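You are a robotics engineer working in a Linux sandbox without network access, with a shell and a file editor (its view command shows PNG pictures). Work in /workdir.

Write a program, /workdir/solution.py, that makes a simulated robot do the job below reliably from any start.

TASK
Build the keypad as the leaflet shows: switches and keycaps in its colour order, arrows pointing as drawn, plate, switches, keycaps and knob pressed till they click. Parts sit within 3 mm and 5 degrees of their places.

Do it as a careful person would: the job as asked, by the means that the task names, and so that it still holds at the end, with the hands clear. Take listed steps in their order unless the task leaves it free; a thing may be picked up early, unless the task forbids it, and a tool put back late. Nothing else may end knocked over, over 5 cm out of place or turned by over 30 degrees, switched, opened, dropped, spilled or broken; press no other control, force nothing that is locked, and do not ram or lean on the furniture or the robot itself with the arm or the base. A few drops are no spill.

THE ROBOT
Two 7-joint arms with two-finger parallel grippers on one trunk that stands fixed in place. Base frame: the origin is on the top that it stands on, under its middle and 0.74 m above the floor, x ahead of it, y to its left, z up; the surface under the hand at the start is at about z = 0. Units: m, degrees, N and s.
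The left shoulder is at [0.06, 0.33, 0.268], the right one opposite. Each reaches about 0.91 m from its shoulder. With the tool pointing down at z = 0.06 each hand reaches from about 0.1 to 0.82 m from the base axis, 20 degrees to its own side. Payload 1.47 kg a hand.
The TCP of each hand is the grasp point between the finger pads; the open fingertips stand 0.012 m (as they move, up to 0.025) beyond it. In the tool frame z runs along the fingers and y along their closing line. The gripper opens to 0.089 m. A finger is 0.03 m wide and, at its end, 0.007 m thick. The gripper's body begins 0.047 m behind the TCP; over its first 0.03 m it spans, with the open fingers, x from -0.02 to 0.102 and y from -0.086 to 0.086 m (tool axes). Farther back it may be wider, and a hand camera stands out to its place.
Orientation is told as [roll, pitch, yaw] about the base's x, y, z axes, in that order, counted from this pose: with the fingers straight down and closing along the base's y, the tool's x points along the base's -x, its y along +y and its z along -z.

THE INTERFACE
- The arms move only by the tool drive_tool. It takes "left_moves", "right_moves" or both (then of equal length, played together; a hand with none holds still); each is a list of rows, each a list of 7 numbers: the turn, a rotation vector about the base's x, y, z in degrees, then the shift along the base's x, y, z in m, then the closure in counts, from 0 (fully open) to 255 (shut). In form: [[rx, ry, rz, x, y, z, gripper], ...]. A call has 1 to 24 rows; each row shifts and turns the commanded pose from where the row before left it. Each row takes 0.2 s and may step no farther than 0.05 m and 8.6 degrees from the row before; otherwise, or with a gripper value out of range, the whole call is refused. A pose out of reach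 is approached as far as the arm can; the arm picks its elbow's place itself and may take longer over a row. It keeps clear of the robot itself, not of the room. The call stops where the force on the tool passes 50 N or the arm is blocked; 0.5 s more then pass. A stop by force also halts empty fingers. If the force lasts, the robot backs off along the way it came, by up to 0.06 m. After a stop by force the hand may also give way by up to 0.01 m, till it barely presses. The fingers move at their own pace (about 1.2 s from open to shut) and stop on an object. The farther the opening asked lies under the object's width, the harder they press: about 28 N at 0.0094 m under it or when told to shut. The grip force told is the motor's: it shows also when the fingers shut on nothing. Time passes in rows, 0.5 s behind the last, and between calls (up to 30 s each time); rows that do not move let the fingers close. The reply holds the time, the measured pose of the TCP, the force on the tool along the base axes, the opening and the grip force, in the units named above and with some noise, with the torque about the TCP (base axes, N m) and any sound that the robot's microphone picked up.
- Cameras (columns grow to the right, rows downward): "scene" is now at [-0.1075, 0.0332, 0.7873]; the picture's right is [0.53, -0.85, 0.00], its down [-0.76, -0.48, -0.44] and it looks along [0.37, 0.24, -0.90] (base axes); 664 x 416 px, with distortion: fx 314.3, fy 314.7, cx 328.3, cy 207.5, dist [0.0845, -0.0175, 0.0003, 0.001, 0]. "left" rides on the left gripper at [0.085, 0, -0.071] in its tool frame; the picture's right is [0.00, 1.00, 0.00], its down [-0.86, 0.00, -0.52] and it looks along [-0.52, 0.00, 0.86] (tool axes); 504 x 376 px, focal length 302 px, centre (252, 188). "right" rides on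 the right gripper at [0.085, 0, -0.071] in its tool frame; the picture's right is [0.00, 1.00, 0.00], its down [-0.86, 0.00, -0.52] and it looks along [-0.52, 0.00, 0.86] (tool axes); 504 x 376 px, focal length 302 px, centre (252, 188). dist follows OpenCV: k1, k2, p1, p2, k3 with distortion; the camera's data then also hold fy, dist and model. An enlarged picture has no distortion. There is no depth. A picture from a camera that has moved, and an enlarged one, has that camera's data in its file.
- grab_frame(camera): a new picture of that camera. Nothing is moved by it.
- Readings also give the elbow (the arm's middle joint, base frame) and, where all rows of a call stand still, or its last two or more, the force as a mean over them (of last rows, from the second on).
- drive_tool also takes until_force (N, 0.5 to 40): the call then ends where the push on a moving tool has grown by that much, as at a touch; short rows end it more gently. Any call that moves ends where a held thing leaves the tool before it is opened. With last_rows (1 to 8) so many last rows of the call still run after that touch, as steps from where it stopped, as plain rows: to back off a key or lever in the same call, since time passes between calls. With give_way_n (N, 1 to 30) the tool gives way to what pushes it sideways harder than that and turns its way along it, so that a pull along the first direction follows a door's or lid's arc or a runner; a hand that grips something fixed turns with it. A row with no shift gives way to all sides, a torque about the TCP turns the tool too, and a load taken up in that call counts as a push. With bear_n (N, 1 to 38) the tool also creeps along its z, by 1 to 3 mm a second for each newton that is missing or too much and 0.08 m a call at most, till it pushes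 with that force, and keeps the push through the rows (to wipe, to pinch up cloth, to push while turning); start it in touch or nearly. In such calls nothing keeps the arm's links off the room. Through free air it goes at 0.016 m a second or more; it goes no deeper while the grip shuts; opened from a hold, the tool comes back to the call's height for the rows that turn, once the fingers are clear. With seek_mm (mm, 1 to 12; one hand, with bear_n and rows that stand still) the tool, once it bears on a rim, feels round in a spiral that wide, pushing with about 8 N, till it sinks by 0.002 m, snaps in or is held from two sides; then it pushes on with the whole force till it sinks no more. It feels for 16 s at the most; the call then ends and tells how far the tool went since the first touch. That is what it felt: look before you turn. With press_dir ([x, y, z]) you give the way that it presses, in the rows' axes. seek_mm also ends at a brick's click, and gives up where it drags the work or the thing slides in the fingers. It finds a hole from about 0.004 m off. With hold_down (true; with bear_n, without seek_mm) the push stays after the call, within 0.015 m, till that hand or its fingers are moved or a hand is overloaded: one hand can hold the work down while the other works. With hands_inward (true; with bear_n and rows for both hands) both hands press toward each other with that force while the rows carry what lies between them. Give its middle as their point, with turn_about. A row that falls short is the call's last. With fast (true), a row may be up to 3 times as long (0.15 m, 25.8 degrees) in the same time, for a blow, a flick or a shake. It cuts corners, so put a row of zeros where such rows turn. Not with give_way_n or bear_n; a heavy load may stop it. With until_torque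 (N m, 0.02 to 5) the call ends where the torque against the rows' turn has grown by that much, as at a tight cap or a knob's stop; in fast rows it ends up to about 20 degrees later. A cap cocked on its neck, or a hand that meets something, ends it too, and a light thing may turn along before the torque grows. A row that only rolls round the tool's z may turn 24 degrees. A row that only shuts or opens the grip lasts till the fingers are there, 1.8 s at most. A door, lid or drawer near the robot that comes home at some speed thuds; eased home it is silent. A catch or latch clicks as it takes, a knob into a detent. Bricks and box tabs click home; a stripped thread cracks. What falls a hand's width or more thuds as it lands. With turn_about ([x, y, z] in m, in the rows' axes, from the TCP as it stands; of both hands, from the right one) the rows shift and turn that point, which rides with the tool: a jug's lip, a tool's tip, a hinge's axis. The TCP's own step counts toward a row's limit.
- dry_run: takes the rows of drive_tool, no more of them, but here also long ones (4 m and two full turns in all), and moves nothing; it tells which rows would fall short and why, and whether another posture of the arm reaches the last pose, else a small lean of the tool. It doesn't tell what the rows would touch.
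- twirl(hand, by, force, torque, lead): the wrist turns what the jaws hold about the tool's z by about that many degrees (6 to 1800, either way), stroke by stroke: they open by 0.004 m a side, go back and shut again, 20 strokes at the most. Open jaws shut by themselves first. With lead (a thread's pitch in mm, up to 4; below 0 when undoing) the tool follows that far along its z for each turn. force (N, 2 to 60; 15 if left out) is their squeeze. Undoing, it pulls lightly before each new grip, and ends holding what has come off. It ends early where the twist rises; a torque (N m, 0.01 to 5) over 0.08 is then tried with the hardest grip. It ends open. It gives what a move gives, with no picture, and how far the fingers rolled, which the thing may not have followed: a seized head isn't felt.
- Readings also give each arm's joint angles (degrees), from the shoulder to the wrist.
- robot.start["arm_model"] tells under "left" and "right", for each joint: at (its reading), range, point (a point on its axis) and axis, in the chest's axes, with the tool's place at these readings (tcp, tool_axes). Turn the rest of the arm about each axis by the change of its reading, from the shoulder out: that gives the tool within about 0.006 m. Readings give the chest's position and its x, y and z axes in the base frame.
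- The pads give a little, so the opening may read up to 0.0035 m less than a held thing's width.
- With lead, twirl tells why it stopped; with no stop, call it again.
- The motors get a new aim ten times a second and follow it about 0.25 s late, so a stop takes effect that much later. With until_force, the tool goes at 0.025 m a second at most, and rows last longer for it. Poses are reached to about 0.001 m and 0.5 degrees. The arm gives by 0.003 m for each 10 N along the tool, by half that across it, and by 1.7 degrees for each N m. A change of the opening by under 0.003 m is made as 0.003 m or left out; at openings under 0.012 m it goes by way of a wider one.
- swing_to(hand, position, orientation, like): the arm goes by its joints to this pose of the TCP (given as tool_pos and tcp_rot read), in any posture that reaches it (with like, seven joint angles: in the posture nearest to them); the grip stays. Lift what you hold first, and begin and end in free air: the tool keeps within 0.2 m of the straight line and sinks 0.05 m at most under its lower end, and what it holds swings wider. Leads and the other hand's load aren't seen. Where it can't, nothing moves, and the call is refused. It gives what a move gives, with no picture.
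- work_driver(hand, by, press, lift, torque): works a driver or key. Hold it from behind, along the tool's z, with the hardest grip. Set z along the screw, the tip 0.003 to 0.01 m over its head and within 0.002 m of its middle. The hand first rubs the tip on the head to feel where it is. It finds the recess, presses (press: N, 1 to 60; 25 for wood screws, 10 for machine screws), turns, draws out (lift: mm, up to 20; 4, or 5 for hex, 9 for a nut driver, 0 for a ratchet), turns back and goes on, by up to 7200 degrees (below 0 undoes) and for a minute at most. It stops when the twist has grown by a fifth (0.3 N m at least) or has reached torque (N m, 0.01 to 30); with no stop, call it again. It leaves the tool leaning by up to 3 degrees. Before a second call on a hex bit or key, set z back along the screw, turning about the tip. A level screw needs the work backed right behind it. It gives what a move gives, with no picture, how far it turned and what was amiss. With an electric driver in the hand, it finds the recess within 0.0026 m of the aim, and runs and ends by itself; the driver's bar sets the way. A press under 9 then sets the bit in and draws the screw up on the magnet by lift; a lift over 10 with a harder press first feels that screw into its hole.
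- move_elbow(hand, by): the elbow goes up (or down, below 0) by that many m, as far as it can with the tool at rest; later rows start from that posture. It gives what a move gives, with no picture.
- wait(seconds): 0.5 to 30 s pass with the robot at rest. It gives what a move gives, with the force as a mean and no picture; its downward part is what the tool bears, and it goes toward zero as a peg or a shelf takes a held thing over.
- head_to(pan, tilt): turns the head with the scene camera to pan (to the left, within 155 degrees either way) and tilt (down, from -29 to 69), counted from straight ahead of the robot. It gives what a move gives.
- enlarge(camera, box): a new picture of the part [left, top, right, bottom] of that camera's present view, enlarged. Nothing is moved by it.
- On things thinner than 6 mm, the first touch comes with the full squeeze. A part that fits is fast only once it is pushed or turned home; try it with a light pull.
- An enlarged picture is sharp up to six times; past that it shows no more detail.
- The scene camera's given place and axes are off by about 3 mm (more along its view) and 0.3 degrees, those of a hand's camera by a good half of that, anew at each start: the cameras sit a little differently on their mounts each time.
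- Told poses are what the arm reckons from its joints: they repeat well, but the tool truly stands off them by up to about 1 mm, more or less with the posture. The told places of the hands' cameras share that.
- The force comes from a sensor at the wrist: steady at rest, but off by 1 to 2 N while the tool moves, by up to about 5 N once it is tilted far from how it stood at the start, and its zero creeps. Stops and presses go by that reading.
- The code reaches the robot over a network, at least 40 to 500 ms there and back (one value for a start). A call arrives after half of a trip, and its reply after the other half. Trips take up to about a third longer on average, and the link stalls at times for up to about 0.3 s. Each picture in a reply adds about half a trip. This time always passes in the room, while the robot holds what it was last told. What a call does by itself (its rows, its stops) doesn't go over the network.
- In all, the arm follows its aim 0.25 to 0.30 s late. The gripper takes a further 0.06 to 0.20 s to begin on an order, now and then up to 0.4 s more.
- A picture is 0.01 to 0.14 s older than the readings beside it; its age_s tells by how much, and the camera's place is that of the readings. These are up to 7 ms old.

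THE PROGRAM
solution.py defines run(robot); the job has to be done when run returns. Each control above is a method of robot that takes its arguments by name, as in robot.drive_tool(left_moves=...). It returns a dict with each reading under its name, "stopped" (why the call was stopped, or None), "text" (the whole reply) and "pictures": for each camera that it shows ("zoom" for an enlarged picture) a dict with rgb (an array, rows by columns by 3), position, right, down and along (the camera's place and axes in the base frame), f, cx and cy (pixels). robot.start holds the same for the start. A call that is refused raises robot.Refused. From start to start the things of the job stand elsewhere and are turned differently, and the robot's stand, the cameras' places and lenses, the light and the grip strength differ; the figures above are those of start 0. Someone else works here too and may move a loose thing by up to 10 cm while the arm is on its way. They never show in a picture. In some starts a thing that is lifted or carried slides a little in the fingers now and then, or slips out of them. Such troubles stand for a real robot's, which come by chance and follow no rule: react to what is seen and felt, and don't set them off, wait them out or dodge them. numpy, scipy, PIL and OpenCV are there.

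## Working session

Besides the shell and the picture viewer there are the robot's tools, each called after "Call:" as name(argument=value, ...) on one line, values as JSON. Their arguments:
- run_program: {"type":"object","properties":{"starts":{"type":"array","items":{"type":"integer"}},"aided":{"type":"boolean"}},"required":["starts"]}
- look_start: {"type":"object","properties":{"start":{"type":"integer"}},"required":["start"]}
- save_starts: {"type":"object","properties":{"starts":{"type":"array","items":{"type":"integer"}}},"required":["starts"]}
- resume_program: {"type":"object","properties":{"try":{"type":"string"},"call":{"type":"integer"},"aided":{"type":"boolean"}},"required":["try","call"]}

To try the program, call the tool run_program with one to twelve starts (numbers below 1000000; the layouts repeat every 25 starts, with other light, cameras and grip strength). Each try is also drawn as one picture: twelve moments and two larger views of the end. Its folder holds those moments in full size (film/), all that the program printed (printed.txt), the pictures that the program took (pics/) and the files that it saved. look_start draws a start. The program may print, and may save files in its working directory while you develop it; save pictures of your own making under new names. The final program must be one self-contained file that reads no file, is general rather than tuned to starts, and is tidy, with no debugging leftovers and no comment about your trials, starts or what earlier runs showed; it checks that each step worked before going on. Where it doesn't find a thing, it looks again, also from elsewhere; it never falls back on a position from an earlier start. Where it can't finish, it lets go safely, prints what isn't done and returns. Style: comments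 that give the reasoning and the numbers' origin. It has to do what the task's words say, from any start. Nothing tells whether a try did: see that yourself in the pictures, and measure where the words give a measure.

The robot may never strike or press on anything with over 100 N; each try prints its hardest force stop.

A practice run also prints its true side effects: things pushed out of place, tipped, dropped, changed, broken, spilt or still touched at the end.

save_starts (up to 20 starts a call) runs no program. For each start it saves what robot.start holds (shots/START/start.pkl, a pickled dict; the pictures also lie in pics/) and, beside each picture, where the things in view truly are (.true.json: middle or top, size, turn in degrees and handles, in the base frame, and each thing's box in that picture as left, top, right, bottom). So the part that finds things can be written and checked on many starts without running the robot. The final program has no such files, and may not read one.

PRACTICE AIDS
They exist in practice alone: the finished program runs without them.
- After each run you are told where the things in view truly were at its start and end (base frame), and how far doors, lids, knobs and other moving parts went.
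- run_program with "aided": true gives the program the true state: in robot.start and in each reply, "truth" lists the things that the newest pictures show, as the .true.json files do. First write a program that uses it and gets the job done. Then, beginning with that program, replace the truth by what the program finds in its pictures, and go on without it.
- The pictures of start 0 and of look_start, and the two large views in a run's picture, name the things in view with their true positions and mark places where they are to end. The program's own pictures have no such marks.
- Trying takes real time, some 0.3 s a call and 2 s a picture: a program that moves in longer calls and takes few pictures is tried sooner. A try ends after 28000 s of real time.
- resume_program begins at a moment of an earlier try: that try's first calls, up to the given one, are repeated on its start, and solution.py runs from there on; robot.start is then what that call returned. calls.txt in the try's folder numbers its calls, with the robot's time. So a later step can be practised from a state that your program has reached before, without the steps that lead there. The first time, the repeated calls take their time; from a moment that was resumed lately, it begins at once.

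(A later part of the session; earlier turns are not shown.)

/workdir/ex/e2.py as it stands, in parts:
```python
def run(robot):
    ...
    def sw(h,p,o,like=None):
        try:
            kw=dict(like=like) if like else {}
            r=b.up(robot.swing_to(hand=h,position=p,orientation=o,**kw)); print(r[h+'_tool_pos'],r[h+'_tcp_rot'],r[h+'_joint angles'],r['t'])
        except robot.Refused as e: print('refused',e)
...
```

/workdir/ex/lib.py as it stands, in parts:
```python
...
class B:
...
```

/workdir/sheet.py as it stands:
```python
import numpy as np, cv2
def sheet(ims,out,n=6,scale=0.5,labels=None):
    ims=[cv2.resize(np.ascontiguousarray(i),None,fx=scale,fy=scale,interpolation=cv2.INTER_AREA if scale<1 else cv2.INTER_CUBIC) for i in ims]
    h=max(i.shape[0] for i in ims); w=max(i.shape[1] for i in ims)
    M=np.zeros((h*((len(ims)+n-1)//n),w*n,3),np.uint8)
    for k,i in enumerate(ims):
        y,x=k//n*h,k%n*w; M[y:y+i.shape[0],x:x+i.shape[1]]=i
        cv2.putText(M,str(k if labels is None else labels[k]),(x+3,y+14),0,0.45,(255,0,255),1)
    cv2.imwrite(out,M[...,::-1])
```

View /workdir/v/a.png

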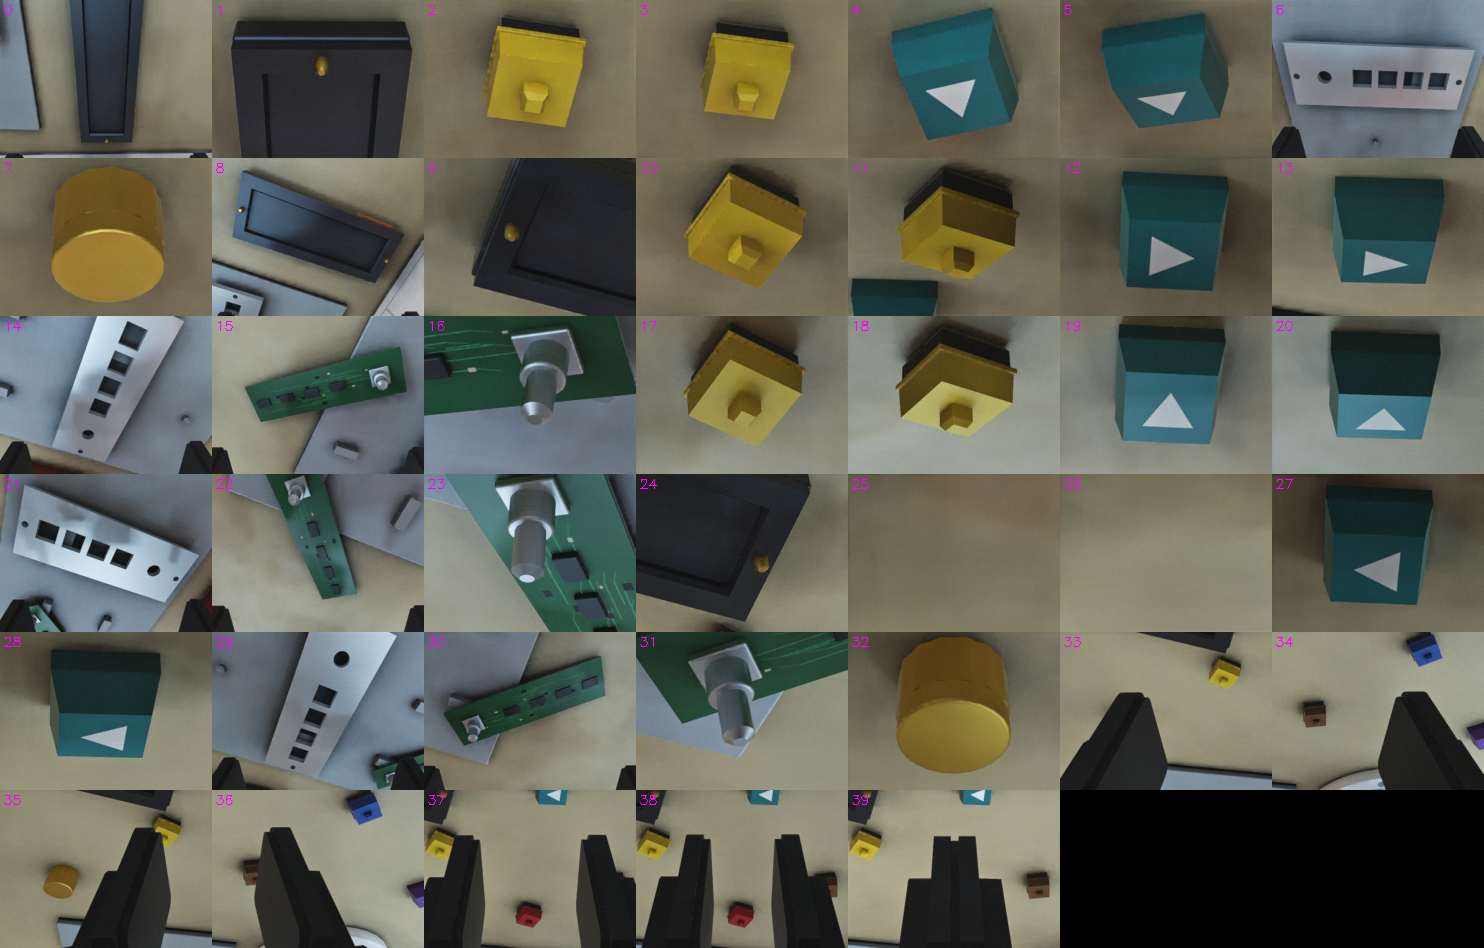

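```bash
cd /workdir; mkdir -p src; cat > src/a_head.py <<'E'
import math

import cv2
import numpy as np
from scipy import ndimage
from scipy.spatial.transform import Rotation

MM = 0.001
E
cat > src/b_geom.py <<'E'


# ---------------------------------------------------------------------------
# Rigid poses (4 x 4 matrices) and pictures
# ---------------------------------------------------------------------------

def pose(position=(0, 0, 0), rotation=None):
    T = np.eye(4)
    T[:3, 3] = position
    if rotation is not None:
        T[:3, :3] = rotation
    return T


def turn(vector):
    """Rotation matrix of a rotation vector in degrees."""
    return cv2.Rodrigues(np.radians(np.asarray(vector, float)))[0]


def flat(x, y, z, yaw):
    return pose((x, y, z), turn((0, 0, yaw)))


def inverse(T):
    return pose(-T[:3, :3].T @ T[:3, 3], T[:3, :3].T)


def apply(T, points):
    return np.asarray(points, float) @ T[:3, :3].T + T[:3, 3]


def yaw_of(T):
    return math.degrees(math.atan2(T[1, 0] - T[0, 1], T[0, 0] + T[1, 1]))


def tilt_of(T):
    """Angle between the z axis of T and the vertical, up or down."""
    return math.degrees(math.acos(min(1.0, abs(T[2, 2]))))


def rotation_between(A, B):
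    """Rotation vector (degrees, outer frame) that takes the axes of A to those of B."""
    return Rotation.from_matrix(B[:3, :3] @ A[:3, :3].T).as_rotvec(degrees=True)


def wrap(angle, period=360.0):
    return (angle + period / 2) % period - period / 2


def camera_pose(picture):
    axes = np.array([picture["right"], picture["down"], picture["along"]], float).T
    u, _, vt = np.linalg.svd(axes)
    return pose(picture["position"], u @ vt)


class View:
    """A picture without distortion and the pose of its camera."""

    def __init__(self, picture, camera=None):
        self.rgb = np.ascontiguousarray(picture["rgb"])
        self.T = camera_pose(picture) if camera is None else camera
        self.eye = self.T[:3, 3]
        self.f = float(picture["f"])
        # The principal point is told from the picture's corner, array indices count from a pixel's middle.
        self.centre = np.array([picture["cx"], picture["cy"]], float) - 0.5
        self.size = np.array(self.rgb.shape[1::-1])
        self.blockers = []
        self._smooth = {}

    def project(self, points):
        d = (np.asarray(points, float) - self.eye) @ self.T[:3, :3]
        return d[..., :2] / np.maximum(d[..., 2:], 1e-4) * self.f + self.centre

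    def rays(self, pixels):
        xy = (np.asarray(pixels, float) - self.centre) / self.f
        return np.concatenate([xy, np.ones_like(xy[..., :1])], -1) @ self.T[:3, :3].T

    def on_plane(self, pixels, z):
        d = self.rays(pixels)
        return self.eye + d * (z - self.eye[2]) / np.minimum(d[..., 2:], -1e-4)

    def scale(self, point):
        """Pixels per metre at a point."""
        return self.f / max(1e-3, (np.asarray(point) - self.eye) @ self.T[:3, 2])

    def inside(self, pixels, margin=0):
        return np.all((pixels >= margin) & (pixels <= self.size - 1 - margin), -1)

    def smooth(self, sigma):
        if sigma not in self._smooth:
            self._smooth[sigma] = cv2.GaussianBlur(self.rgb.astype(np.float32), (0, 0), sigma)
        return self._smooth[sigma]


# ---------------------------------------------------------------------------
# Shapes: convex solids that hide things, and edges that are looked for
# ---------------------------------------------------------------------------

def rect(width, depth, z, x=0.0, y=0.0):
    """Corners (anticlockwise, m) of a level rectangle given in mm."""
    return np.array([[x + i * width / 2, y + j * depth / 2, z] for i, j in ((1, -1), (1, 1), (-1, 1), (-1, -1))]) * MM


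def ring(diameter, z, x=0.0, y=0.0, sides=24):
    a = np.arange(sides) * 2 * np.pi / sides
    return np.stack([x + diameter / 2 * np.cos(a), y + diameter / 2 * np.sin(a), np.full(sides, z)], 1) * MM


class Solid:
    """The convex body between two like polygons."""

    def __init__(self, low, high):
        self.low, self.high = low, high
        self.corners = np.vstack([low, high])
        sides = np.cross(np.roll(low, -1, 0) - low, high - low)
        top = np.cross(high[1] - high[0], high[2] - high[1])
        normals = np.vstack([sides, top, -top])
        self.normals = normals / np.linalg.norm(normals, axis=1, keepdims=True)
        self.offsets = np.sum(self.normals * np.vstack([low, high[0], low[0]]), 1)

    def moved(self, T):
        return Solid(apply(T, self.low), apply(T, self.high))

    def hides(self, eye, points, margin=0.0):
        """Which points lie behind the solid, grown by margin, as seen from eye."""
        room = self.offsets + margin - self.normals @ eye
        speed = (points - eye) @ self.normals.T
        t = room / np.where(np.abs(speed) < 1e-12, 1e-12, speed)
        enter = np.where(speed < 0, t, -np.inf).max(1)
        leave = np.where(speed >= 0, t, np.inf).min(1)
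        return (enter < leave) & (enter < 1) & (leave > 0)


class Shape:
    """A part as solids and edges. An edge with a side is expected brighter (+1) or darker (-1) on its left."""

    def __init__(self):
        self.solids, self.rounds, self.edges = [], [], []

    def line(self, a, b, weight=1.0, side=0):
        self.edges.append(np.r_[a, b, weight, side])
        return self

    def loop(self, corners, weight=1.0, side=0):
        for a, b in zip(corners, np.roll(corners, -1, 0)):
            self.line(a, b, weight, side)
        return self

    def body(self, low, high, foot=1.0, top=1.0, upright=1.0):
        """Add a solid; the three weights tell how far its lower, upper and upright edges are trusted."""
        solid = Solid(low, high)
        self.solids.append(solid)
        if foot:
            self.loop(low, foot)
        if top:
            self.loop(high, top)
        if upright and len(low) > 8:
            self.rounds.append((solid, upright))
        elif upright:
            for a, b in zip(low, high):
                self.line(a, b, upright)
        return self

    def add(self, other, T, weight=1.0):
        """Mount another shape at pose T; with weight 0 it only hides things."""
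        self.solids += [s.moved(T) for s in other.solids]
        if weight:
            self.rounds += [(s.moved(T), w * weight) for s, w in other.rounds]
            self.edges += [np.r_[apply(T, e[:3]), apply(T, e[3:6]), e[6] * weight, e[7]] for e in other.edges]
        return self

    def corners(self):
        return np.vstack([s.corners for s in self.solids])

    def samples(self, eye, spacing):
        """Points on the edges that can be seen from eye, with their directions, weights and sides."""
        edges = list(self.edges)
        for solid, weight in self.rounds:
            front = solid.normals[:-2] @ eye > solid.offsets[:-2]
            edges += [np.r_[solid.low[i], solid.high[i], weight, 0] for i in np.flatnonzero(front != np.roll(front, 1))]
        edges = np.array(edges)
        along = edges[:, 3:6] - edges[:, :3]
        length = np.linalg.norm(along, axis=1)
        count = np.maximum(1, np.round(length / spacing)).astype(int)
        index = np.repeat(np.arange(len(edges)), count)
        share = (np.arange(len(index)) - np.repeat(np.cumsum(count) - count, count) + 0.5) / count[index]
        points = edges[index, :3] + along[index] * share[:, None]
        seen = np.ones(len(points), bool)
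        for solid in self.solids:
            seen &= ~solid.hides(eye, points, -0.02 * MM)
        index = index[seen]
        weight = edges[index, 6] * np.minimum(1, length[index] / count[index] / spacing)
        return points[seen], along[index] / length[index, None], weight, edges[index, 7]
E
cat > src/d_fit.py <<'E'


# ---------------------------------------------------------------------------
# Fitting a shape to the edges in a picture
# ---------------------------------------------------------------------------

def find_edges(view, shape, T, reach, spacing):
    """For points on the shape's visible edges: the nearest clear colour step across them, within reach pixels."""
    scale = view.scale(T[:3, 3])
    points, along, weight, side = shape.samples(apply(inverse(T), view.eye), spacing / scale)
    points, along = apply(T, points), along @ T[:3, :3].T
    pixels = view.project(points)
    keep = view.inside(pixels, 3)
    for solid, margin in view.blockers:
        keep &= ~solid.hides(view.eye, points, margin)
    points, along, weight, side, pixels = points[keep], along[keep], weight[keep], side[keep], pixels[keep]
    if len(points) < 8:
        return None
    tangent = view.project(points + along * 1e-4) - pixels
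    tangent /= np.linalg.norm(tangent, axis=1, keepdims=True) + 1e-12
    normal = np.stack([tangent[:, 1], -tangent[:, 0]], 1)
    # Profiles across the edge, averaged along it against the grain.
    across = np.arange(-reach - 2, reach + 3, dtype=np.float32)
    image = view.smooth(1.0 if reach <= 6 else 1.6)
    profile = 0
    for shift in (-0.3 * spacing, 0, 0.3 * spacing):
        grid = ((pixels + shift * tangent)[:, None] + across[None, :, None] * normal[:, None]).astype(np.float32)
        profile = profile + cv2.remap(image, grid, None, cv2.INTER_LINEAR, borderMode=cv2.BORDER_REPLICATE) / 3
    slope = (profile[:, 2:] - profile[:, :-2]) / 2
    # Relative to the square root of the brightness, so that edges within dark parts count as well.
    strength = np.linalg.norm(slope, axis=2)
    strength[side[:, None] * slope.sum(2) < 0] = 0
    contrast = strength / np.sqrt(profile[:, 1:-1].mean(2) + 10)
    middle = strength[:, 1:-1]
    peak = (middle >= strength[:, :-2]) & (middle > strength[:, 2:])
    merit = peak * np.tanh(contrast[:, 1:-1] / 0.45) * np.exp(-0.5 * (across[2:-2] / (0.8 * reach)) ** 2)
    best = merit.argmax(1)
    row = np.arange(len(best))
    a, b, c = (strength[row, best + k] for k in range(3))
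    offset = best - reach + 0.5 * (a - c) / np.minimum(a - 2 * b + c, -1e-6) * peak[row, best]
    trust = peak[row, best] * np.clip(contrast[row, best + 1] / 0.25 - 0.3, 0, 1)
    return points, pixels, normal, offset, weight, trust


def fit(view, shape, T, firm=None, reaches=(12, 8, 5, 3, 3), prior=None):
    """Move pose T till the shape's edges lie on the picture's.

    firm holds six tolerances (m along x, y, z, degrees about them) that tie the result to the prior
    (T itself if left out). Returns the pose and the share of the edges that were found in their places.
    """
    prior = T if prior is None else prior
    firm = np.array((1, 1, 1, 90, 90, 90) if firm is None else firm, float)
    firm[3:] = np.radians(firm[3:])
    for reach in reaches:
        found = find_edges(view, shape, T, reach, 7)
        if found is None:
            return T, 0.0
        points, pixels, normal, offset, weight, trust = found
        d = (points - view.eye) @ view.T[:3, :3]
        gradient = np.c_[normal, -np.sum(normal * d[:, :2], 1) / d[:, 2]] * (view.f / d[:, 2:]) @ view.T[:3, :3].T
        J = np.c_[gradient, np.cross(points - T[:3, 3], gradient)]
        drift = np.r_[prior[:3, 3] - T[:3, 3], np.radians(rotation_between(T, prior))]
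        step = np.zeros(6)
        for width in (reach, 0.6 * reach, 0.4 * reach, 0.3 * reach):
            # Neighbouring points share their errors, so each counts as if it were 1.5 pixels uncertain.
            w = weight * trust / (1 + ((offset - J @ step) / width) ** 2) ** 2 / 1.5 ** 2
            step = np.linalg.solve(J.T @ (J * w[:, None]) + np.diag(firm ** -2), J.T @ (w * offset) + drift / firm ** 2)
        T = pose(T[:3, 3] + step[:3], turn(np.degrees(step[3:])) @ T[:3, :3])
    hit = trust * np.exp(-0.5 * ((offset - J @ step) / 1.2) ** 2)
    return T, float(np.sum(weight * hit) / np.sum(weight))
E
cat > dev.py <<'E'
import glob,pickle,json
import numpy as np
exec(''.join(open(f).read() for f in sorted(glob.glob('/workdir/src/[a-y]*.py'))),globals())
from sheet import sheet
def overlay(view,shape,T,up=1,col=(255,0,0),im=None):
    if im is None: im=cv2.resize(view.rgb,None,fx=up,fy=up,interpolation=cv2.INTER_CUBIC)
    p,_,w,_=shape.samples(apply(inverse(T),view.eye),4/view.scale(T[:3,3])/up)
    p=apply(T,p); k=np.ones(len(p),bool)
    for s,m in view.blockers: k&=~s.hides(view.eye,p,m)
    for u,v in (view.project(p[k])+.5)*up-.5:
        if 0<=u<im.shape[1]-1 and 0<=v<im.shape[0]-1: im[int(round(v)),int(round(u))]=col
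    return im
def gam(im,g=0.6): return (255*(im/255.)**g).astype(np.uint8)
def desc(T): return f"p={np.round(T[:3,3]*1000,2)} yaw={yaw_of(T):.2f} tilt={tilt_of(T):.2f}"
def loadpic(path):
    from PIL import Image
    p=json.load(open(path.replace('.png','.json'))); p['rgb']=np.array(Image.open(path).convert('RGB')); return p
E
cat > cal1.py <<'E'
from dev import *
from scipy.optimize import least_squares
D=pickle.load(open('runs/008_start0/geo.pkl','rb'))
def grid_init(v,shape,T,rng=4,yaws=(0,),**kw):
    best=None
    for dy in yaws:
      for dx in np.arange(-rng,rng+.1,1.5):
        for dy2 in np.arange(-rng,rng+.1,1.5):
            T0=pose((dx*MM,dy2*MM,0))@T@flat(0,0,0,dy)
            r=fit(v,shape,T0,firm=(.003,.003,.002,1,1,3),**kw)
            if best is None or r[1]>best[1]: best=r
    return best
def bundle(make,P,free,views,Ts,iters=(8,6,4,3,3,3),firm=None):
    P=dict(P)
    for reach in iters:
        sh=make(P); A=[];bb=[]
        for i,v in enumerate(views):
            Ts[i],q=fit(v,sh,Ts[i],reaches=(reach,),firm=firm)
        H=np.eye(len(free))*0.5; g=np.zeros(len(free))
        for v,T in zip(views,Ts):
            pts,pix,n,off,w,tr=find_edges(v,sh,T,reach,5)
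            loc=apply(inverse(T),pts)
            # tie each sample to its edge
            def alledges(s):
                e=list(s.edges)
                for so,_ in s.rounds: e+= [np.r_[a,b,1,0] for a,b in zip(so.low,so.high)]
                return np.array(e)
            E=alledges(sh); a=E[:,:3]; d=E[:,3:6]-a
            t=np.clip(np.einsum('ijk,jk->ij',loc[:,None]-a,d)/np.sum(d*d,1),0,1)
            k=np.linalg.norm(a+t[...,None]*d-loc[:,None],axis=2).argmin(1); t=t[np.arange(len(k)),k][:,None]
            cols=[]
            for f in free:
                Q=dict(P); Q[f]+=0.01; E2=alledges(make(Q)); p2=E2[k,:3]*(1-t)+E2[k,3:6]*t
                cols.append(np.sum((v.project(apply(T,p2))-pix)*n,1)/0.01)
            Jp=np.array(cols).T
            dd=(pts-v.eye)@v.T[:3,:3]
            gr=np.c_[n,-np.sum(n*dd[:,:2],1)/dd[:,2]]*(v.f/dd[:,2:])@v.T[:3,:3].T
            J=np.c_[gr,np.cross(pts-T[:3,3],gr)]
            ww=w*tr/(1+(off/(0.5*reach))**2)**2
            Hxx=J.T@(J*ww[:,None])+np.diag([1,1,1,1e-2,1e-2,1e-1]); Hxp=J.T@(Jp*ww[:,None])
            H+=Jp.T@(Jp*ww[:,None])-Hxp.T@np.linalg.solve(Hxx,Hxp); g+=Jp.T@(ww*off)-Hxp.T@np.linalg.solve(Hxx,J.T@(ww*off))
        s=np.linalg.solve(H,g)
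        for f,x in zip(free,s): P[f]+=x
    sh=make(P)
    for i,v in enumerate(views):
        Ts[i],q=fit(v,sh,Ts[i],reaches=(3,3),firm=firm); print(desc(Ts[i]),round(q,2))
    print({k:round(float(x),2) for k,x in P.items()}); print('sd',np.round(np.sqrt(np.diag(np.linalg.inv(H))),2))
    return P,sh
def T_of(t,z0=None): return flat(t['centre'][0],t['centre'][1],t['foot_top_z'][0] if z0 is None else z0,t['yaw'])
if __name__=='__main__':
    def sw(P):
        s=Shape()
        s.body(rect(P['lw'],P['lw'],P['z0']),rect(P['lw'],P['lw'],P['z1']),top=0)
        s.body(rect(P['fw'],P['fw'],P['z1']),rect(P['fw'],P['fw'],P['z2']),top=0.3)
        s.body(rect(P['uw'],P['uw'],P['z2']),rect(P['uw2'],P['uw2'],P['z3']),foot=0.3)
        s.body(rect(P['sw'],P['sw'],P['z3']),rect(P['sw'],P['sw'],P['z4']),top=.3)
        s.body(rect(P['sw'],P['sw'],P['z4']),rect(P['tw'],P['tw'],P['z5']),foot=0)
        return s
    P=dict(lw=13.8,z0=0,z1=5,fw=15.6,z2=6,uw=14,uw2=14,z3=11.5,sw=4,z4=13.5,tw=3,z5=15)
    ids=[2,3,10,11,17,18]; V=[View(D[i]['pic']) for i in ids]+[View(loadpic('runs/006_start0/pics/011_zoom.png'))]
    Ts=[grid_init(v,sw(P),T_of(D[2]['truth']))[0] for v in V]
    P,sh=bundle(sw,P,[k for k in P if k not in('uw','z5')],V,Ts)
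    ims=[overlay(v,sh,T) for v,T in zip(V,Ts)]
    def cap(P):
        s=Shape()
        s.body(rect(18,18,0),rect(18,18,P['z1']),top=.5)
        s.body(rect(18,18,P['z1']),rect(P['tw'],P['tw'],P['z2']),foot=0)
        s.loop(np.array([[0,P['tip'],P['z2']],[-P['hw'],-P['base'],P['z2']],[P['hw'],-P['base'],P['z2']]])*MM,1,1)
        return s
    P=dict(z1=3,tw=14,z2=11,tip=4,base=3,hw=4)
    ids=[4,5,12,13,19,20,27,28]; V=[View(D[i]['pic']) for i in ids]
    Ts=[grid_init(v,cap(P),T_of(D[4]['truth']))[0] for v in V]
    P,sh=bundle(cap,P,list(P),V,Ts)
    ims2=[overlay(v,sh,T) for v,T in zip(V,Ts)]
    sheet([ims[1],ims[3],ims[6],ims2[0],ims2[3],ims2[4]],'v/a.png',3,1)
E
time python3 cal1.py
```

```text
p=[247.91 201.88   2.22] yaw=-100.32 tilt=1.23 0.65
p=[246.27 201.58   2.92] yaw=-101.20 tilt=0.59 0.73
p=[250.44 205.33   2.48] yaw=-100.96 tilt=0.20 0.67
p=[250.   206.49   1.3 ] yaw=-101.18 tilt=0.35 0.79
p=[254.37 201.82   1.87] yaw=-100.61 tilt=0.89 0.62
p=[256.16 202.47   0.56] yaw=-100.91 tilt=0.17 0.82
p=[250.5  197.09   3.06] yaw=-100.88 tilt=0.27 0.83
{'lw': 12.81, 'z0': 1.26, 'z1': 5.86, 'fw': 14.63, 'z2': 6.47, 'uw': 14.0, 'uw2': 13.33, 'z3': 11.51, 'sw': 3.91, 'z4': 13.97, 'tw': 2.55, 'z5': 15.0}
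sd [0.02 0.02 0.02 0.02 0.02 0.02 0.01 0.01 0.02 0.01]
p=[ 2.5159e+02  1.5747e+02 -2.0000e-02] yaw=-73.85 tilt=1.51 0.73
p=[250.6  157.5   -0.43] yaw=-73.80 tilt=0.22 0.59
p=[ 2.5232e+02  1.5853e+02 -2.0000e-01] yaw=-73.73 tilt=1.45 0.77
p=[252.78 158.19  -0.91] yaw=-73.87 tilt=1.86 0.77
p=[2.5420e+02 1.5787e+02 3.0000e-02] yaw=-73.74 tilt=1.52 0.8
p=[254.94 157.57  -0.88] yaw=-73.91 tilt=0.19 0.66
p=[253.17 155.84  -0.5 ] yaw=-73.74 tilt=1.43 0.79
p=[253.21 156.12  -0.56] yaw=-73.83 tilt=1.32 0.76
{'z1': 3.32, 'tw': 14.65, 'z2': 11.15, 'tip': 3.71, 'base': 3.65, 'hw': 4.28}
sd [0.02 0.01 0.01 0.03 0.01 0.02]
real	0m6.585s
user	0m6.374s
sys	0m0.227s
```

View /workdir/v/a.png

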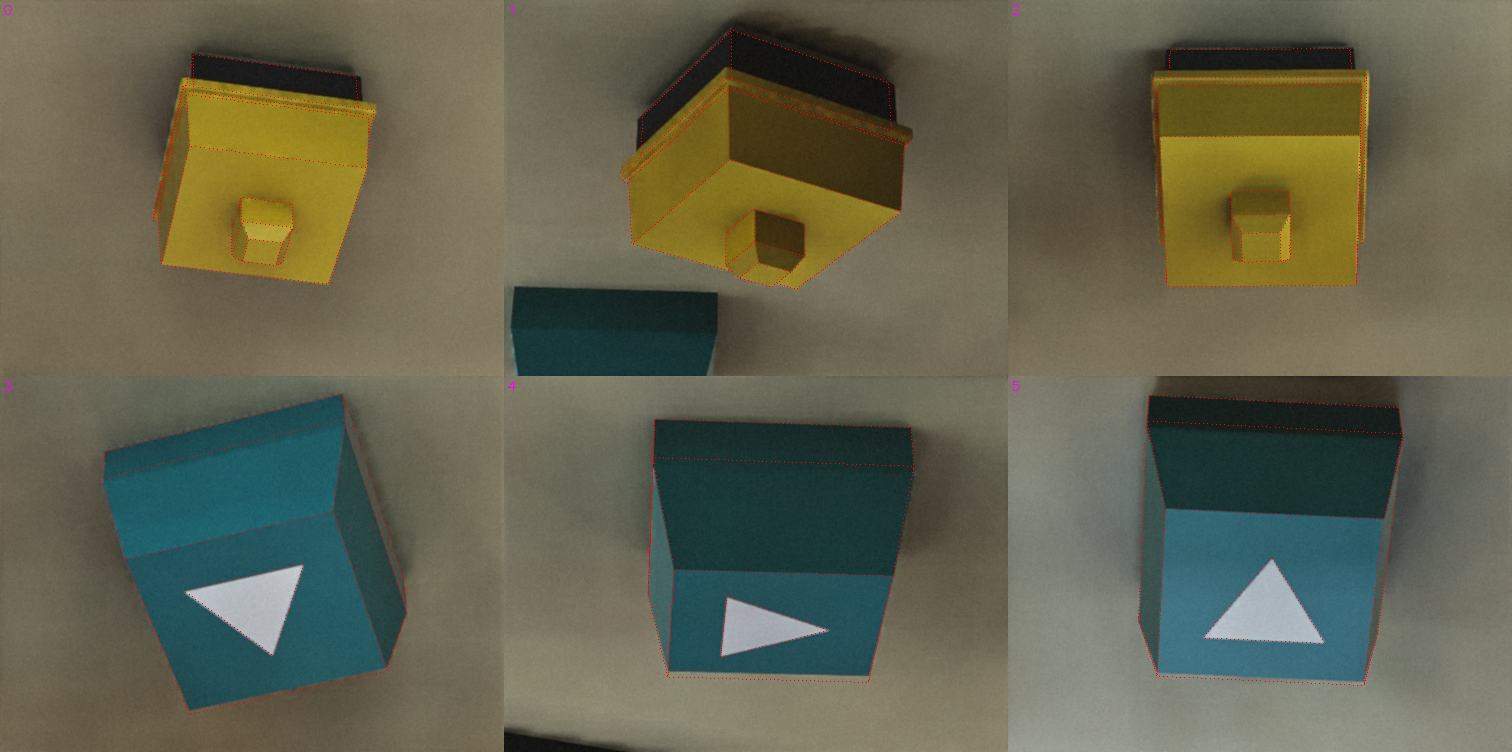

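```bash
cd /workdir; cat > cal2.py <<'E'
from cal1 import *
import cal1
np.set_printoptions(suppress=True)
src=open('cal1.py').read().split("if __name__")[0].replace("np.diag([1,1,1,1e-2,1e-2,1e-1])","np.diag([1,1,1,3e5,3e5,1e-1])").replace("Ts[i],q=fit(v,sh,Ts[i],reaches=(reach,),firm=firm)","Ts[i],q=fit(v,sh,Ts[i],reaches=(reach,),firm=firm,prior=flat(*Ts[i][:3,3],yaw_of(Ts[i])) if firm else None)")
exec(src)
FL=(1,1,1,.1,.1,90)
if __name__=='__main__':
    def sw(P):
        s=Shape()
        s.body(rect(P['lw0'],P['lw0'],0),rect(P['lw'],P['lw'],P['z1']),top=0)
        s.body(rect(P['fw'],P['fw'],P['z1']),rect(P['fw'],P['fw'],P['z2']),top=0.3)
        s.body(rect(P['uw'],P['uw'],P['z2']),rect(P['uw2'],P['uw2'],P['z3']),foot=0.3)
        s.body(rect(P['sw'],P['sw'],P['z3']),rect(P['sw'],P['sw'],P['z4']),top=.3)
        s.body(rect(P['sw'],P['sw'],P['z4']),rect(P['tw'],P['tw'],P['z5']),foot=0)
        return s
    P=dict(lw0=13.6,lw=13.6,z1=4.9,fw=15.6,z2=5.7,uw=14.8,uw2=14.2,z3=11,sw=4.1,z4=13.5,tw=2.7,z5=14.7)
    ids=[2,3,10,11,17,18]; V=[View(D[i]['pic']) for i in ids]+[View(loadpic('runs/006_start0/pics/011_zoom.png'))]
    Ts=[grid_init(v,sw(P),T_of(D[2]['truth']))[0] for v in V]
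    P,sh=bundle(sw,P,[k for k in P if k not in('fw',)],V,Ts,firm=FL)
    ims=[gam(overlay(v,sh,T,2))[100:652,250:800] for v,T in zip(V,Ts)]
    def cap(P):
        s=Shape()
        s.body(rect(P['bw'],P['bw'],0),rect(18,18,P['z1']),top=.5)
        s.body(rect(18,18,P['z1']),rect(P['tw'],P['tw'],P['z2']),foot=0)
        s.loop(np.array([[0,P['tip'],P['z3']],[-P['hw'],-P['base'],P['z3']],[P['hw'],-P['base'],P['z3']]])*MM,1,1)
        return s
    P=dict(bw=18,z1=3,tw=14.4,z2=11,z3=11.3,tip=3.7,base=3.7,hw=4.3)
    ids=[4,5,12,13,19,20,27,28]; V=[View(D[i]['pic']) for i in ids]
    Ts=[grid_init(v,cap(P),T_of(D[4]['truth']))[0] for v in V]
    P,sh=bundle(cap,P,list(P),V,Ts,firm=FL)
    ims2=[gam(overlay(v,sh,T,2))[100:652,280:830] for v,T in zip(V,Ts)]
    def knob(P):
        s=Shape()
        s.body(ring(P['d0'],0),ring(P['d0'],P['z1']),top=0)
        s.body(ring(20,P['z1']),ring(20,P['z2']),foot=0,top=.5)
        s.body(ring(20,P['z2']),ring(P['d2'],P['z3']),foot=0,top=.5)
        return s
    P=dict(d0=19.8,z1=8,z2=14.5,d2=19,z3=15)
    V=[View(D[i]['pic']) for i in [7,32]]+[View(loadpic('runs/006_start0/pics/016_zoom.png'))]
    Ts=[grid_init(v,knob(P),T_of(D[7]['truth']))[0] for v in V]
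    P,sh=bundle(knob,P,['d0','z2','d2','z3'],V,Ts,firm=(1,1,1,.1,.1,1))
    ims3=[gam(overlay(v,sh,T,1.5))[:552,100:650] for v,T in zip(V,Ts)]
    sheet([ims[3],ims2[3],ims3[0]],'v/a.png',3,1)
E
python3 cal2.py
cat > cal3.py <<'E'
from cal2 import *
def topview(v,T,z,W=150,H=70,s=6):
    x,y=np.meshgrid((np.arange(W*s)+.5)/s-W/2,H/2-(np.arange(H*s)+.5)/s)
    P=apply(T,np.stack([x,y,np.full_like(x,z)],-1)*MM); uv=v.project(P).astype(np.float32)
    im=gam(cv2.remap(v.rgb,uv,None,cv2.INTER_CUBIC))
    for k in range(-70,71,10):
        cv2.line(im,(int((k+W/2)*s),0),(int((k+W/2)*s),12),(255,0,0)); cv2.putText(im,str(k),(int((k+W/2)*s)-8,24),0,.35,(255,0,0))
        cv2.line(im,(0,int((H/2-k)*s)),(12,int((H/2-k)*s)),(255,0,0))
    return im
if __name__=='__main__':
    def plate(P):
        s=Shape(); s.body(rect(130,P['w'],0),rect(130,P['w'],P['t']),foot=.5)
        for k in range(4): s.loop(rect(P['h'],P['h'],P['t'],P['k0']+k*P['pitch'],P['ky']),1,-1)
        s.loop(ring(P['d'],P['t'],P['ex'],P['ey']),1,-1)
        for x in (-1,1): s.loop(ring(P['pd'],P['t'],x*P['px'],P['py']),1,-1)
        return s
    P=dict(w=50,t=5,h=14,k0=-46,pitch=19,ky=0,d=10,ex=39,ey=0,pd=4,px=60,py=0)
    V=[View(D[i]['pic']) for i in [6,14,21,29]]
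    Ts=[grid_init(v,plate(P),T_of(D[6]['truth']))[0] for v in V]
    P,sh=bundle(plate,P,list(P),V,Ts,firm=FL)
    ims=[gam(overlay(V[0],sh,Ts[0],1.8))[150:570]]
    def case(P):
        s=Shape(); s.body(rect(P['l0'],P['w0'],0),rect(P['l0'],P['w0'],P['z1']),top=.5)
        s.body(rect(P['l1'],P['w1'],P['z1']),rect(P['l1'],P['w1'],P['z2']),foot=0)
        s.loop(rect(P['rl'],P['rw'],P['z2']))
        for x in(-1,1):
            s.body(ring(P['pd'],P['z2'],x*P['px']),ring(P['pd'],P['z3'],x*P['px']),top=0)
            s.body(ring(P['pd'],P['z3'],x*P['px']),ring(P['pd2'],P['z4'],x*P['px']),foot=0)
        return s
    P=dict(l0=132,w0=50,z1=10,l1=130,w1=50,z2=15,rl=113,rw=33,pd=4,px=60,z3=19,pd2=2,z4=21)
    V=[View(D[i]['pic']) for i in [0,8,1,9,24]]+[View(loadpic('runs/006_start0/pics/007_zoom.png'))]
    Ts=[grid_init(v,case(P),T_of(D[0]['truth']))[0] for v in V]
    P,sh=bundle(case,P,[k for k in P if k not in('w0',)],V,Ts,firm=FL)
    ims+=[gam(overlay(V[i],sh,Ts[i],1.8),.45)[a:a+420] for i,a in ((1,50),(2,50),(3,100))]
    bd=Shape().body(rect(110,30,0),rect(110,30,1.6))
    v=View(D[15]['pic']); t=D[15]['truth']; best=None
    for ry in (-8,-10,-12):
      for rx in(-5,0,5):
        r=grid_init(v,bd,flat(.193,.045,.010,38)@pose(rotation=turn((rx,ry,0))),rng=3)
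        r=fit(v,bd,r[0])
        if best is None or r[1]>best[1]: best=r
    print(desc(best[0]),best[1]); pickle.dump(best[0],open('bd.pkl','wb'))
    ims+=[topview(v,best[0],1.6),topview(V[1],Ts[1],P['z2'])]
    sheet(ims,'v/b.png',2,.85)
E
python3 cal3.py
```

```text
p=[250.5  201.57   0.22] yaw=-101.01 tilt=0.08 0.87
p=[250.5  201.71   0.13] yaw=-101.01 tilt=0.04 0.86
p=[251.32 202.81   0.38] yaw=-101.00 tilt=0.16 0.75
p=[251.59 202.26  -0.03] yaw=-101.10 tilt=0.11 0.87
p=[252.15 201.11   0.01] yaw=-100.92 tilt=0.13 0.69
p=[252.04 200.88  -0.84] yaw=-100.97 tilt=0.11 0.81
p=[251.17 200.53   0.11] yaw=-100.81 tilt=0.06 0.86
{'lw0': 13.86, 'lw': 14.02, 'z1': 4.65, 'fw': 15.6, 'z2': 4.92, 'uw': 14.63, 'uw2': 13.84, 'z3': 10.43, 'sw': 4.06, 'z4': 12.98, 'tw': 2.64, 'z5': 14.04}
sd [0.02 0.04 0.02 0.02 0.02 0.02 0.02 0.01 0.03 0.01 0.02]
p=[251.17 157.5    0.21] yaw=-73.74 tilt=0.07 0.87
p=[251.1  157.48  -0.41] yaw=-73.84 tilt=0.07 0.88
p=[252.21 158.85  -0.08] yaw=-73.71 tilt=0.06 0.91
p=[252.5  159.07  -0.61] yaw=-73.82 tilt=0.11 0.91
p=[254.58 158.     0.24] yaw=-73.70 tilt=0.10 0.91
p=[254.74 157.48  -0.72] yaw=-73.82 tilt=0.12 0.91
p=[253.28 155.49  -0.32] yaw=-73.73 tilt=0.03 0.91
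p=[253.29 155.89  -0.23] yaw=-73.84 tilt=0.09 0.91
{'bw': 17.81, 'z1': 3.35, 'tw': 14.66, 'z2': 10.88, 'z3': 11.16, 'tip': 3.71, 'base': 3.65, 'hw': 4.28}
sd [0.02 0.02 0.01 0.01 0.01 0.02 0.01 0.01]
p=[361.8  295.26  -4.24] yaw=-84.17 tilt=0.08 0.68
p=[359.22 296.81  -3.06] yaw=-81.79 tilt=0.04 0.66
p=[360.43 296.3   -3.32] yaw=-83.16 tilt=0.04 0.62
{'d0': 20.28, 'z1': 8.0, 'z2': 14.94, 'd2': 19.61, 'z3': 15.21}
sd [0.02 0.03 0.02 0.03]
p=[313.3   28.33  13.16] yaw=-92.30 tilt=0.04 0.98
p=[314.06  29.09  13.02] yaw=-92.32 tilt=0.03 0.99
p=[315.07  28.65  13.21] yaw=-92.28 tilt=0.11 0.98
p=[314.42  27.53  13.33] yaw=-92.32 tilt=0.04 0.97
{'w': 50.13, 't': 4.98, 'h': 14.07, 'k0': -44.98, 'pitch': 19.04, 'ky': 0.01, 'd': 10.17, 'ex': 39.97, 'ey': -0.01, 'pd': 4.29, 'px': 60.41, 'py': -0.02}
sd [0.04 0.14 0.03 0.05 0.02 0.02 0.07 0.07 0.06 0.1  0.08 0.07]
p=[370.52 169.84  -0.45] yaw=179.94 tilt=0.01 0.95
p=[369.64 170.98   0.92] yaw=-179.95 tilt=0.11 0.85
p=[372.8  169.24  -5.02] yaw=-179.95 tilt=0.08 0.69
p=[369.89 169.63  -0.33] yaw=179.93 tilt=0.03 0.85
p=[369.49 170.22   0.24] yaw=-179.95 tilt=0.12 0.82
p=[368.5  171.49  -1.89] yaw=-179.95 tilt=0.33 0.77
{'l0': 131.71, 'w0': 50.0, 'z1': 9.32, 'l1': 129.2, 'w1': 49.88, 'z2': 14.1, 'rl': 112.86, 'rw': 33.4, 'pd': 3.36, 'px': 59.89, 'z3': 18.5, 'pd2': 1.94, 'z4': 19.51}
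sd [0.15 0.05 0.15 0.05 0.06 0.14 0.04 0.05 0.08 0.25 0.1  0.12]
p=[194.67  47.16   7.13] yaw=37.31 tilt=9.47 0.8744139828819952
```

View /workdir/v/a.png

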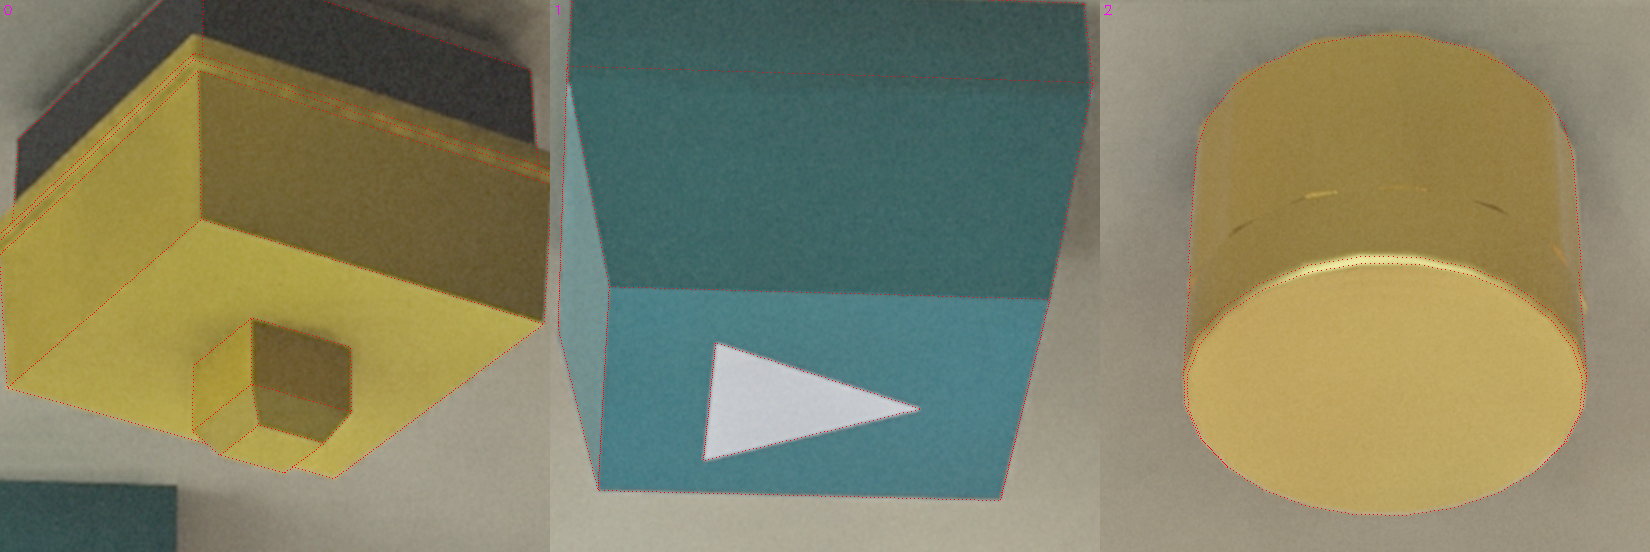

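View /workdir/v/b.png

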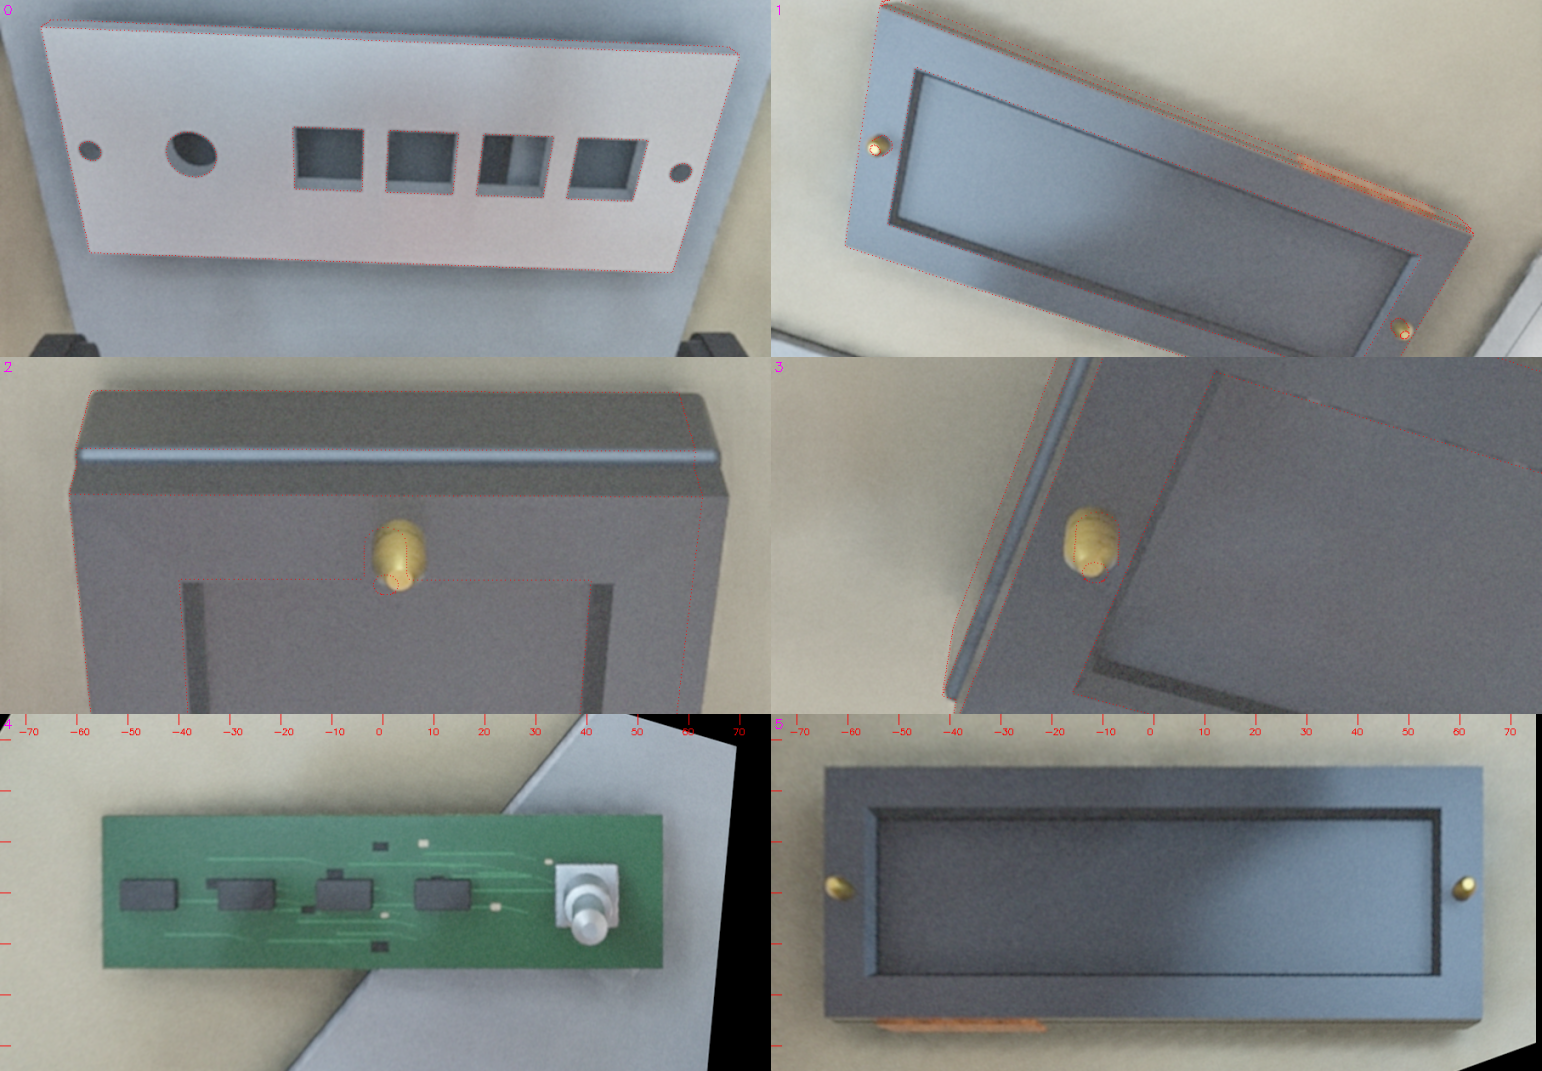

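```bash
cd /workdir; cat > cal4.py <<'E'
from cal3 import *
def sw(P):
    s=Shape()
    s.body(rect(P['lw0'],P['lw0'],0),rect(P['lw'],P['lw'],P['z1']),top=0)
    s.body(rect(P['fw'],P['fw'],P['z1']),rect(P['fw'],P['fw'],P['z2']),top=0.0)
    s.body(rect(P['uw'],P['uw'],P['z2']),rect(P['uw2'],P['uw2'],P['z3']),foot=0.0)
    s.body(rect(P['sw'],P['sw'],P['z3']),rect(P['sw'],P['sw'],P['z4']),top=.3)
    s.body(rect(P['sw'],P['sw'],P['z4']),rect(P['tw'],P['tw'],P['z5']),foot=0)
    return s
P=dict(lw0=13.8,lw=13.8,z1=4.3,fw=15.6,z2=5.3,uw=14.6,uw2=13.9,z3=10.6,sw=4.06,z4=13.2,tw=2.6,z5=14.3)
ids=[2,3,10,11,17,18]; V=[View(D[i]['pic']) for i in ids]+[View(loadpic('runs/006_start0/pics/011_zoom.png'))]
Ts=[grid_init(v,sw(P),T_of(D[2]['truth']))[0] for v in V]
P,sh=bundle(sw,P,[k for k in P if k not in('uw2','z2')],V,Ts,firm=FL,iters=(5,4,3,3,3,3))
ims=[gam(overlay(V[i],sh,Ts[i],3))[a:a+450,b:b+750] for i,a,b in ((3,60,350),(6,100,380))]
def bd(P):
    s=Shape().body(rect(110,30,0),rect(110,P['w'],P['t']),foot=.5,upright=0)
    for k in range(4): s.body(rect(P['sl'],P['sw'],P['t'],P['k0']+19*k),rect(P['sl'],P['sw'],P['sz'],P['k0']+19*k),upright=0)
    s.body(rect(P['e'],P['e'],P['t'],P['ex']),rect(P['e'],P['e'],P['ez'],P['ex']),upright=0,foot=0)
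    s.body(ring(P['d1'],P['ez'],P['ex']),ring(P['d1'],P['z1'],P['ex']))
    s.body(ring(P['d2'],P['z1'],P['ex']),ring(P['d2'],P['z2'],P['ex']))
    s.body(ring(P['d2'],P['z2'],P['ex']),ring(P['d3'],P['z3'],P['ex']),foot=0)
    return s
P=dict(w=30,t=1.6,sl=11,sw=6,sz=3.4,k0=-45,e=12,ez=2.8,ex=40,d1=9,z1=9.5,d2=6,z2=18.5,d3=3,z3=20)
T0=pickle.load(open('bd.pkl','rb'))
V=[View(D[i]['pic']) for i in [15,22,30,16,23,31]]
Ts=[]
for v in V:
    best=None
    for dx in np.arange(-4,4.1,1):
      for dy in np.arange(-4,4.1,1):
        r=fit(v,bd(P),pose((dx*MM,dy*MM,0))@T0,firm=(.003,.003,.001,.3,.3,.3),reaches=(8,5,3))
        if best is None or r[1]>best[1]: best=r
    Ts.append(best[0])
P,sh=bundle(bd,P,list(P),V,Ts)
ims+=[gam(overlay(V[i],sh,Ts[i],1.5))[:450] for i in (0,3)]
sheet(ims,'v/a.png',2,1)
sheet([gam(cv2.resize(D[i]['pic']['rgb'],None,fx=3,fy=3,interpolation=cv2.INTER_CUBIC),.5)[a:a+400,b:b+500] for i,a,b in ((33,200,600),(38,250,300),(39,250,500))],'v/b.png',3,1)
E
python3 cal4.py
```

```text
p=[250.88 201.57  -0.25] yaw=-101.00 tilt=0.07 0.9
p=[250.96 201.71  -0.32] yaw=-100.98 tilt=0.03 0.9
p=[251.44 202.47  -0.07] yaw=-101.01 tilt=0.16 0.89
p=[251.74 201.85  -0.3 ] yaw=-101.08 tilt=0.11 0.95
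p=[251.81 200.98  -0.45] yaw=-100.93 tilt=0.13 0.85
p=[251.64 200.72  -1.12] yaw=-100.93 tilt=0.09 0.91
p=[251.25 200.85  -0.32] yaw=-100.82 tilt=0.04 0.9
{'lw0': 13.93, 'lw': 14.02, 'z1': 3.83, 'fw': 15.58, 'z2': 5.3, 'uw': 14.61, 'uw2': 13.9, 'z3': 10.46, 'sw': 4.07, 'z4': 13.02, 'tw': 2.65, 'z5': 14.09}
sd [0.02 0.04 0.02 0.02 0.02 0.02 0.01 0.02 0.01 0.02]
p=[194.27  47.29   8.49] yaw=37.57 tilt=9.59 0.88
p=[195.08  46.66   8.75] yaw=37.36 tilt=10.03 0.92
p=[194.74  45.64   8.49] yaw=37.46 tilt=9.98 0.89
p=[194.24  47.2    8.31] yaw=37.54 tilt=9.57 0.81
p=[194.42  46.15   7.46] yaw=37.43 tilt=9.78 0.8
p=[194.34  46.25   7.87] yaw=37.41 tilt=9.97 0.82
{'w': 29.98, 't': 0.71, 'sl': 10.74, 'sw': 5.6, 'sz': 2.7, 'k0': -44.89, 'e': 11.92, 'ez': 2.65, 'ex': 40.02, 'd1': 9.0, 'z1': 9.23, 'd2': 6.02, 'z2': 18.2, 'd3': 2.72, 'z3': 19.75}
sd [0.03 0.07 0.05 0.02 0.07 0.04 0.02 0.07 0.02 0.02 0.08 0.01 0.08 0.03
 0.08]
```

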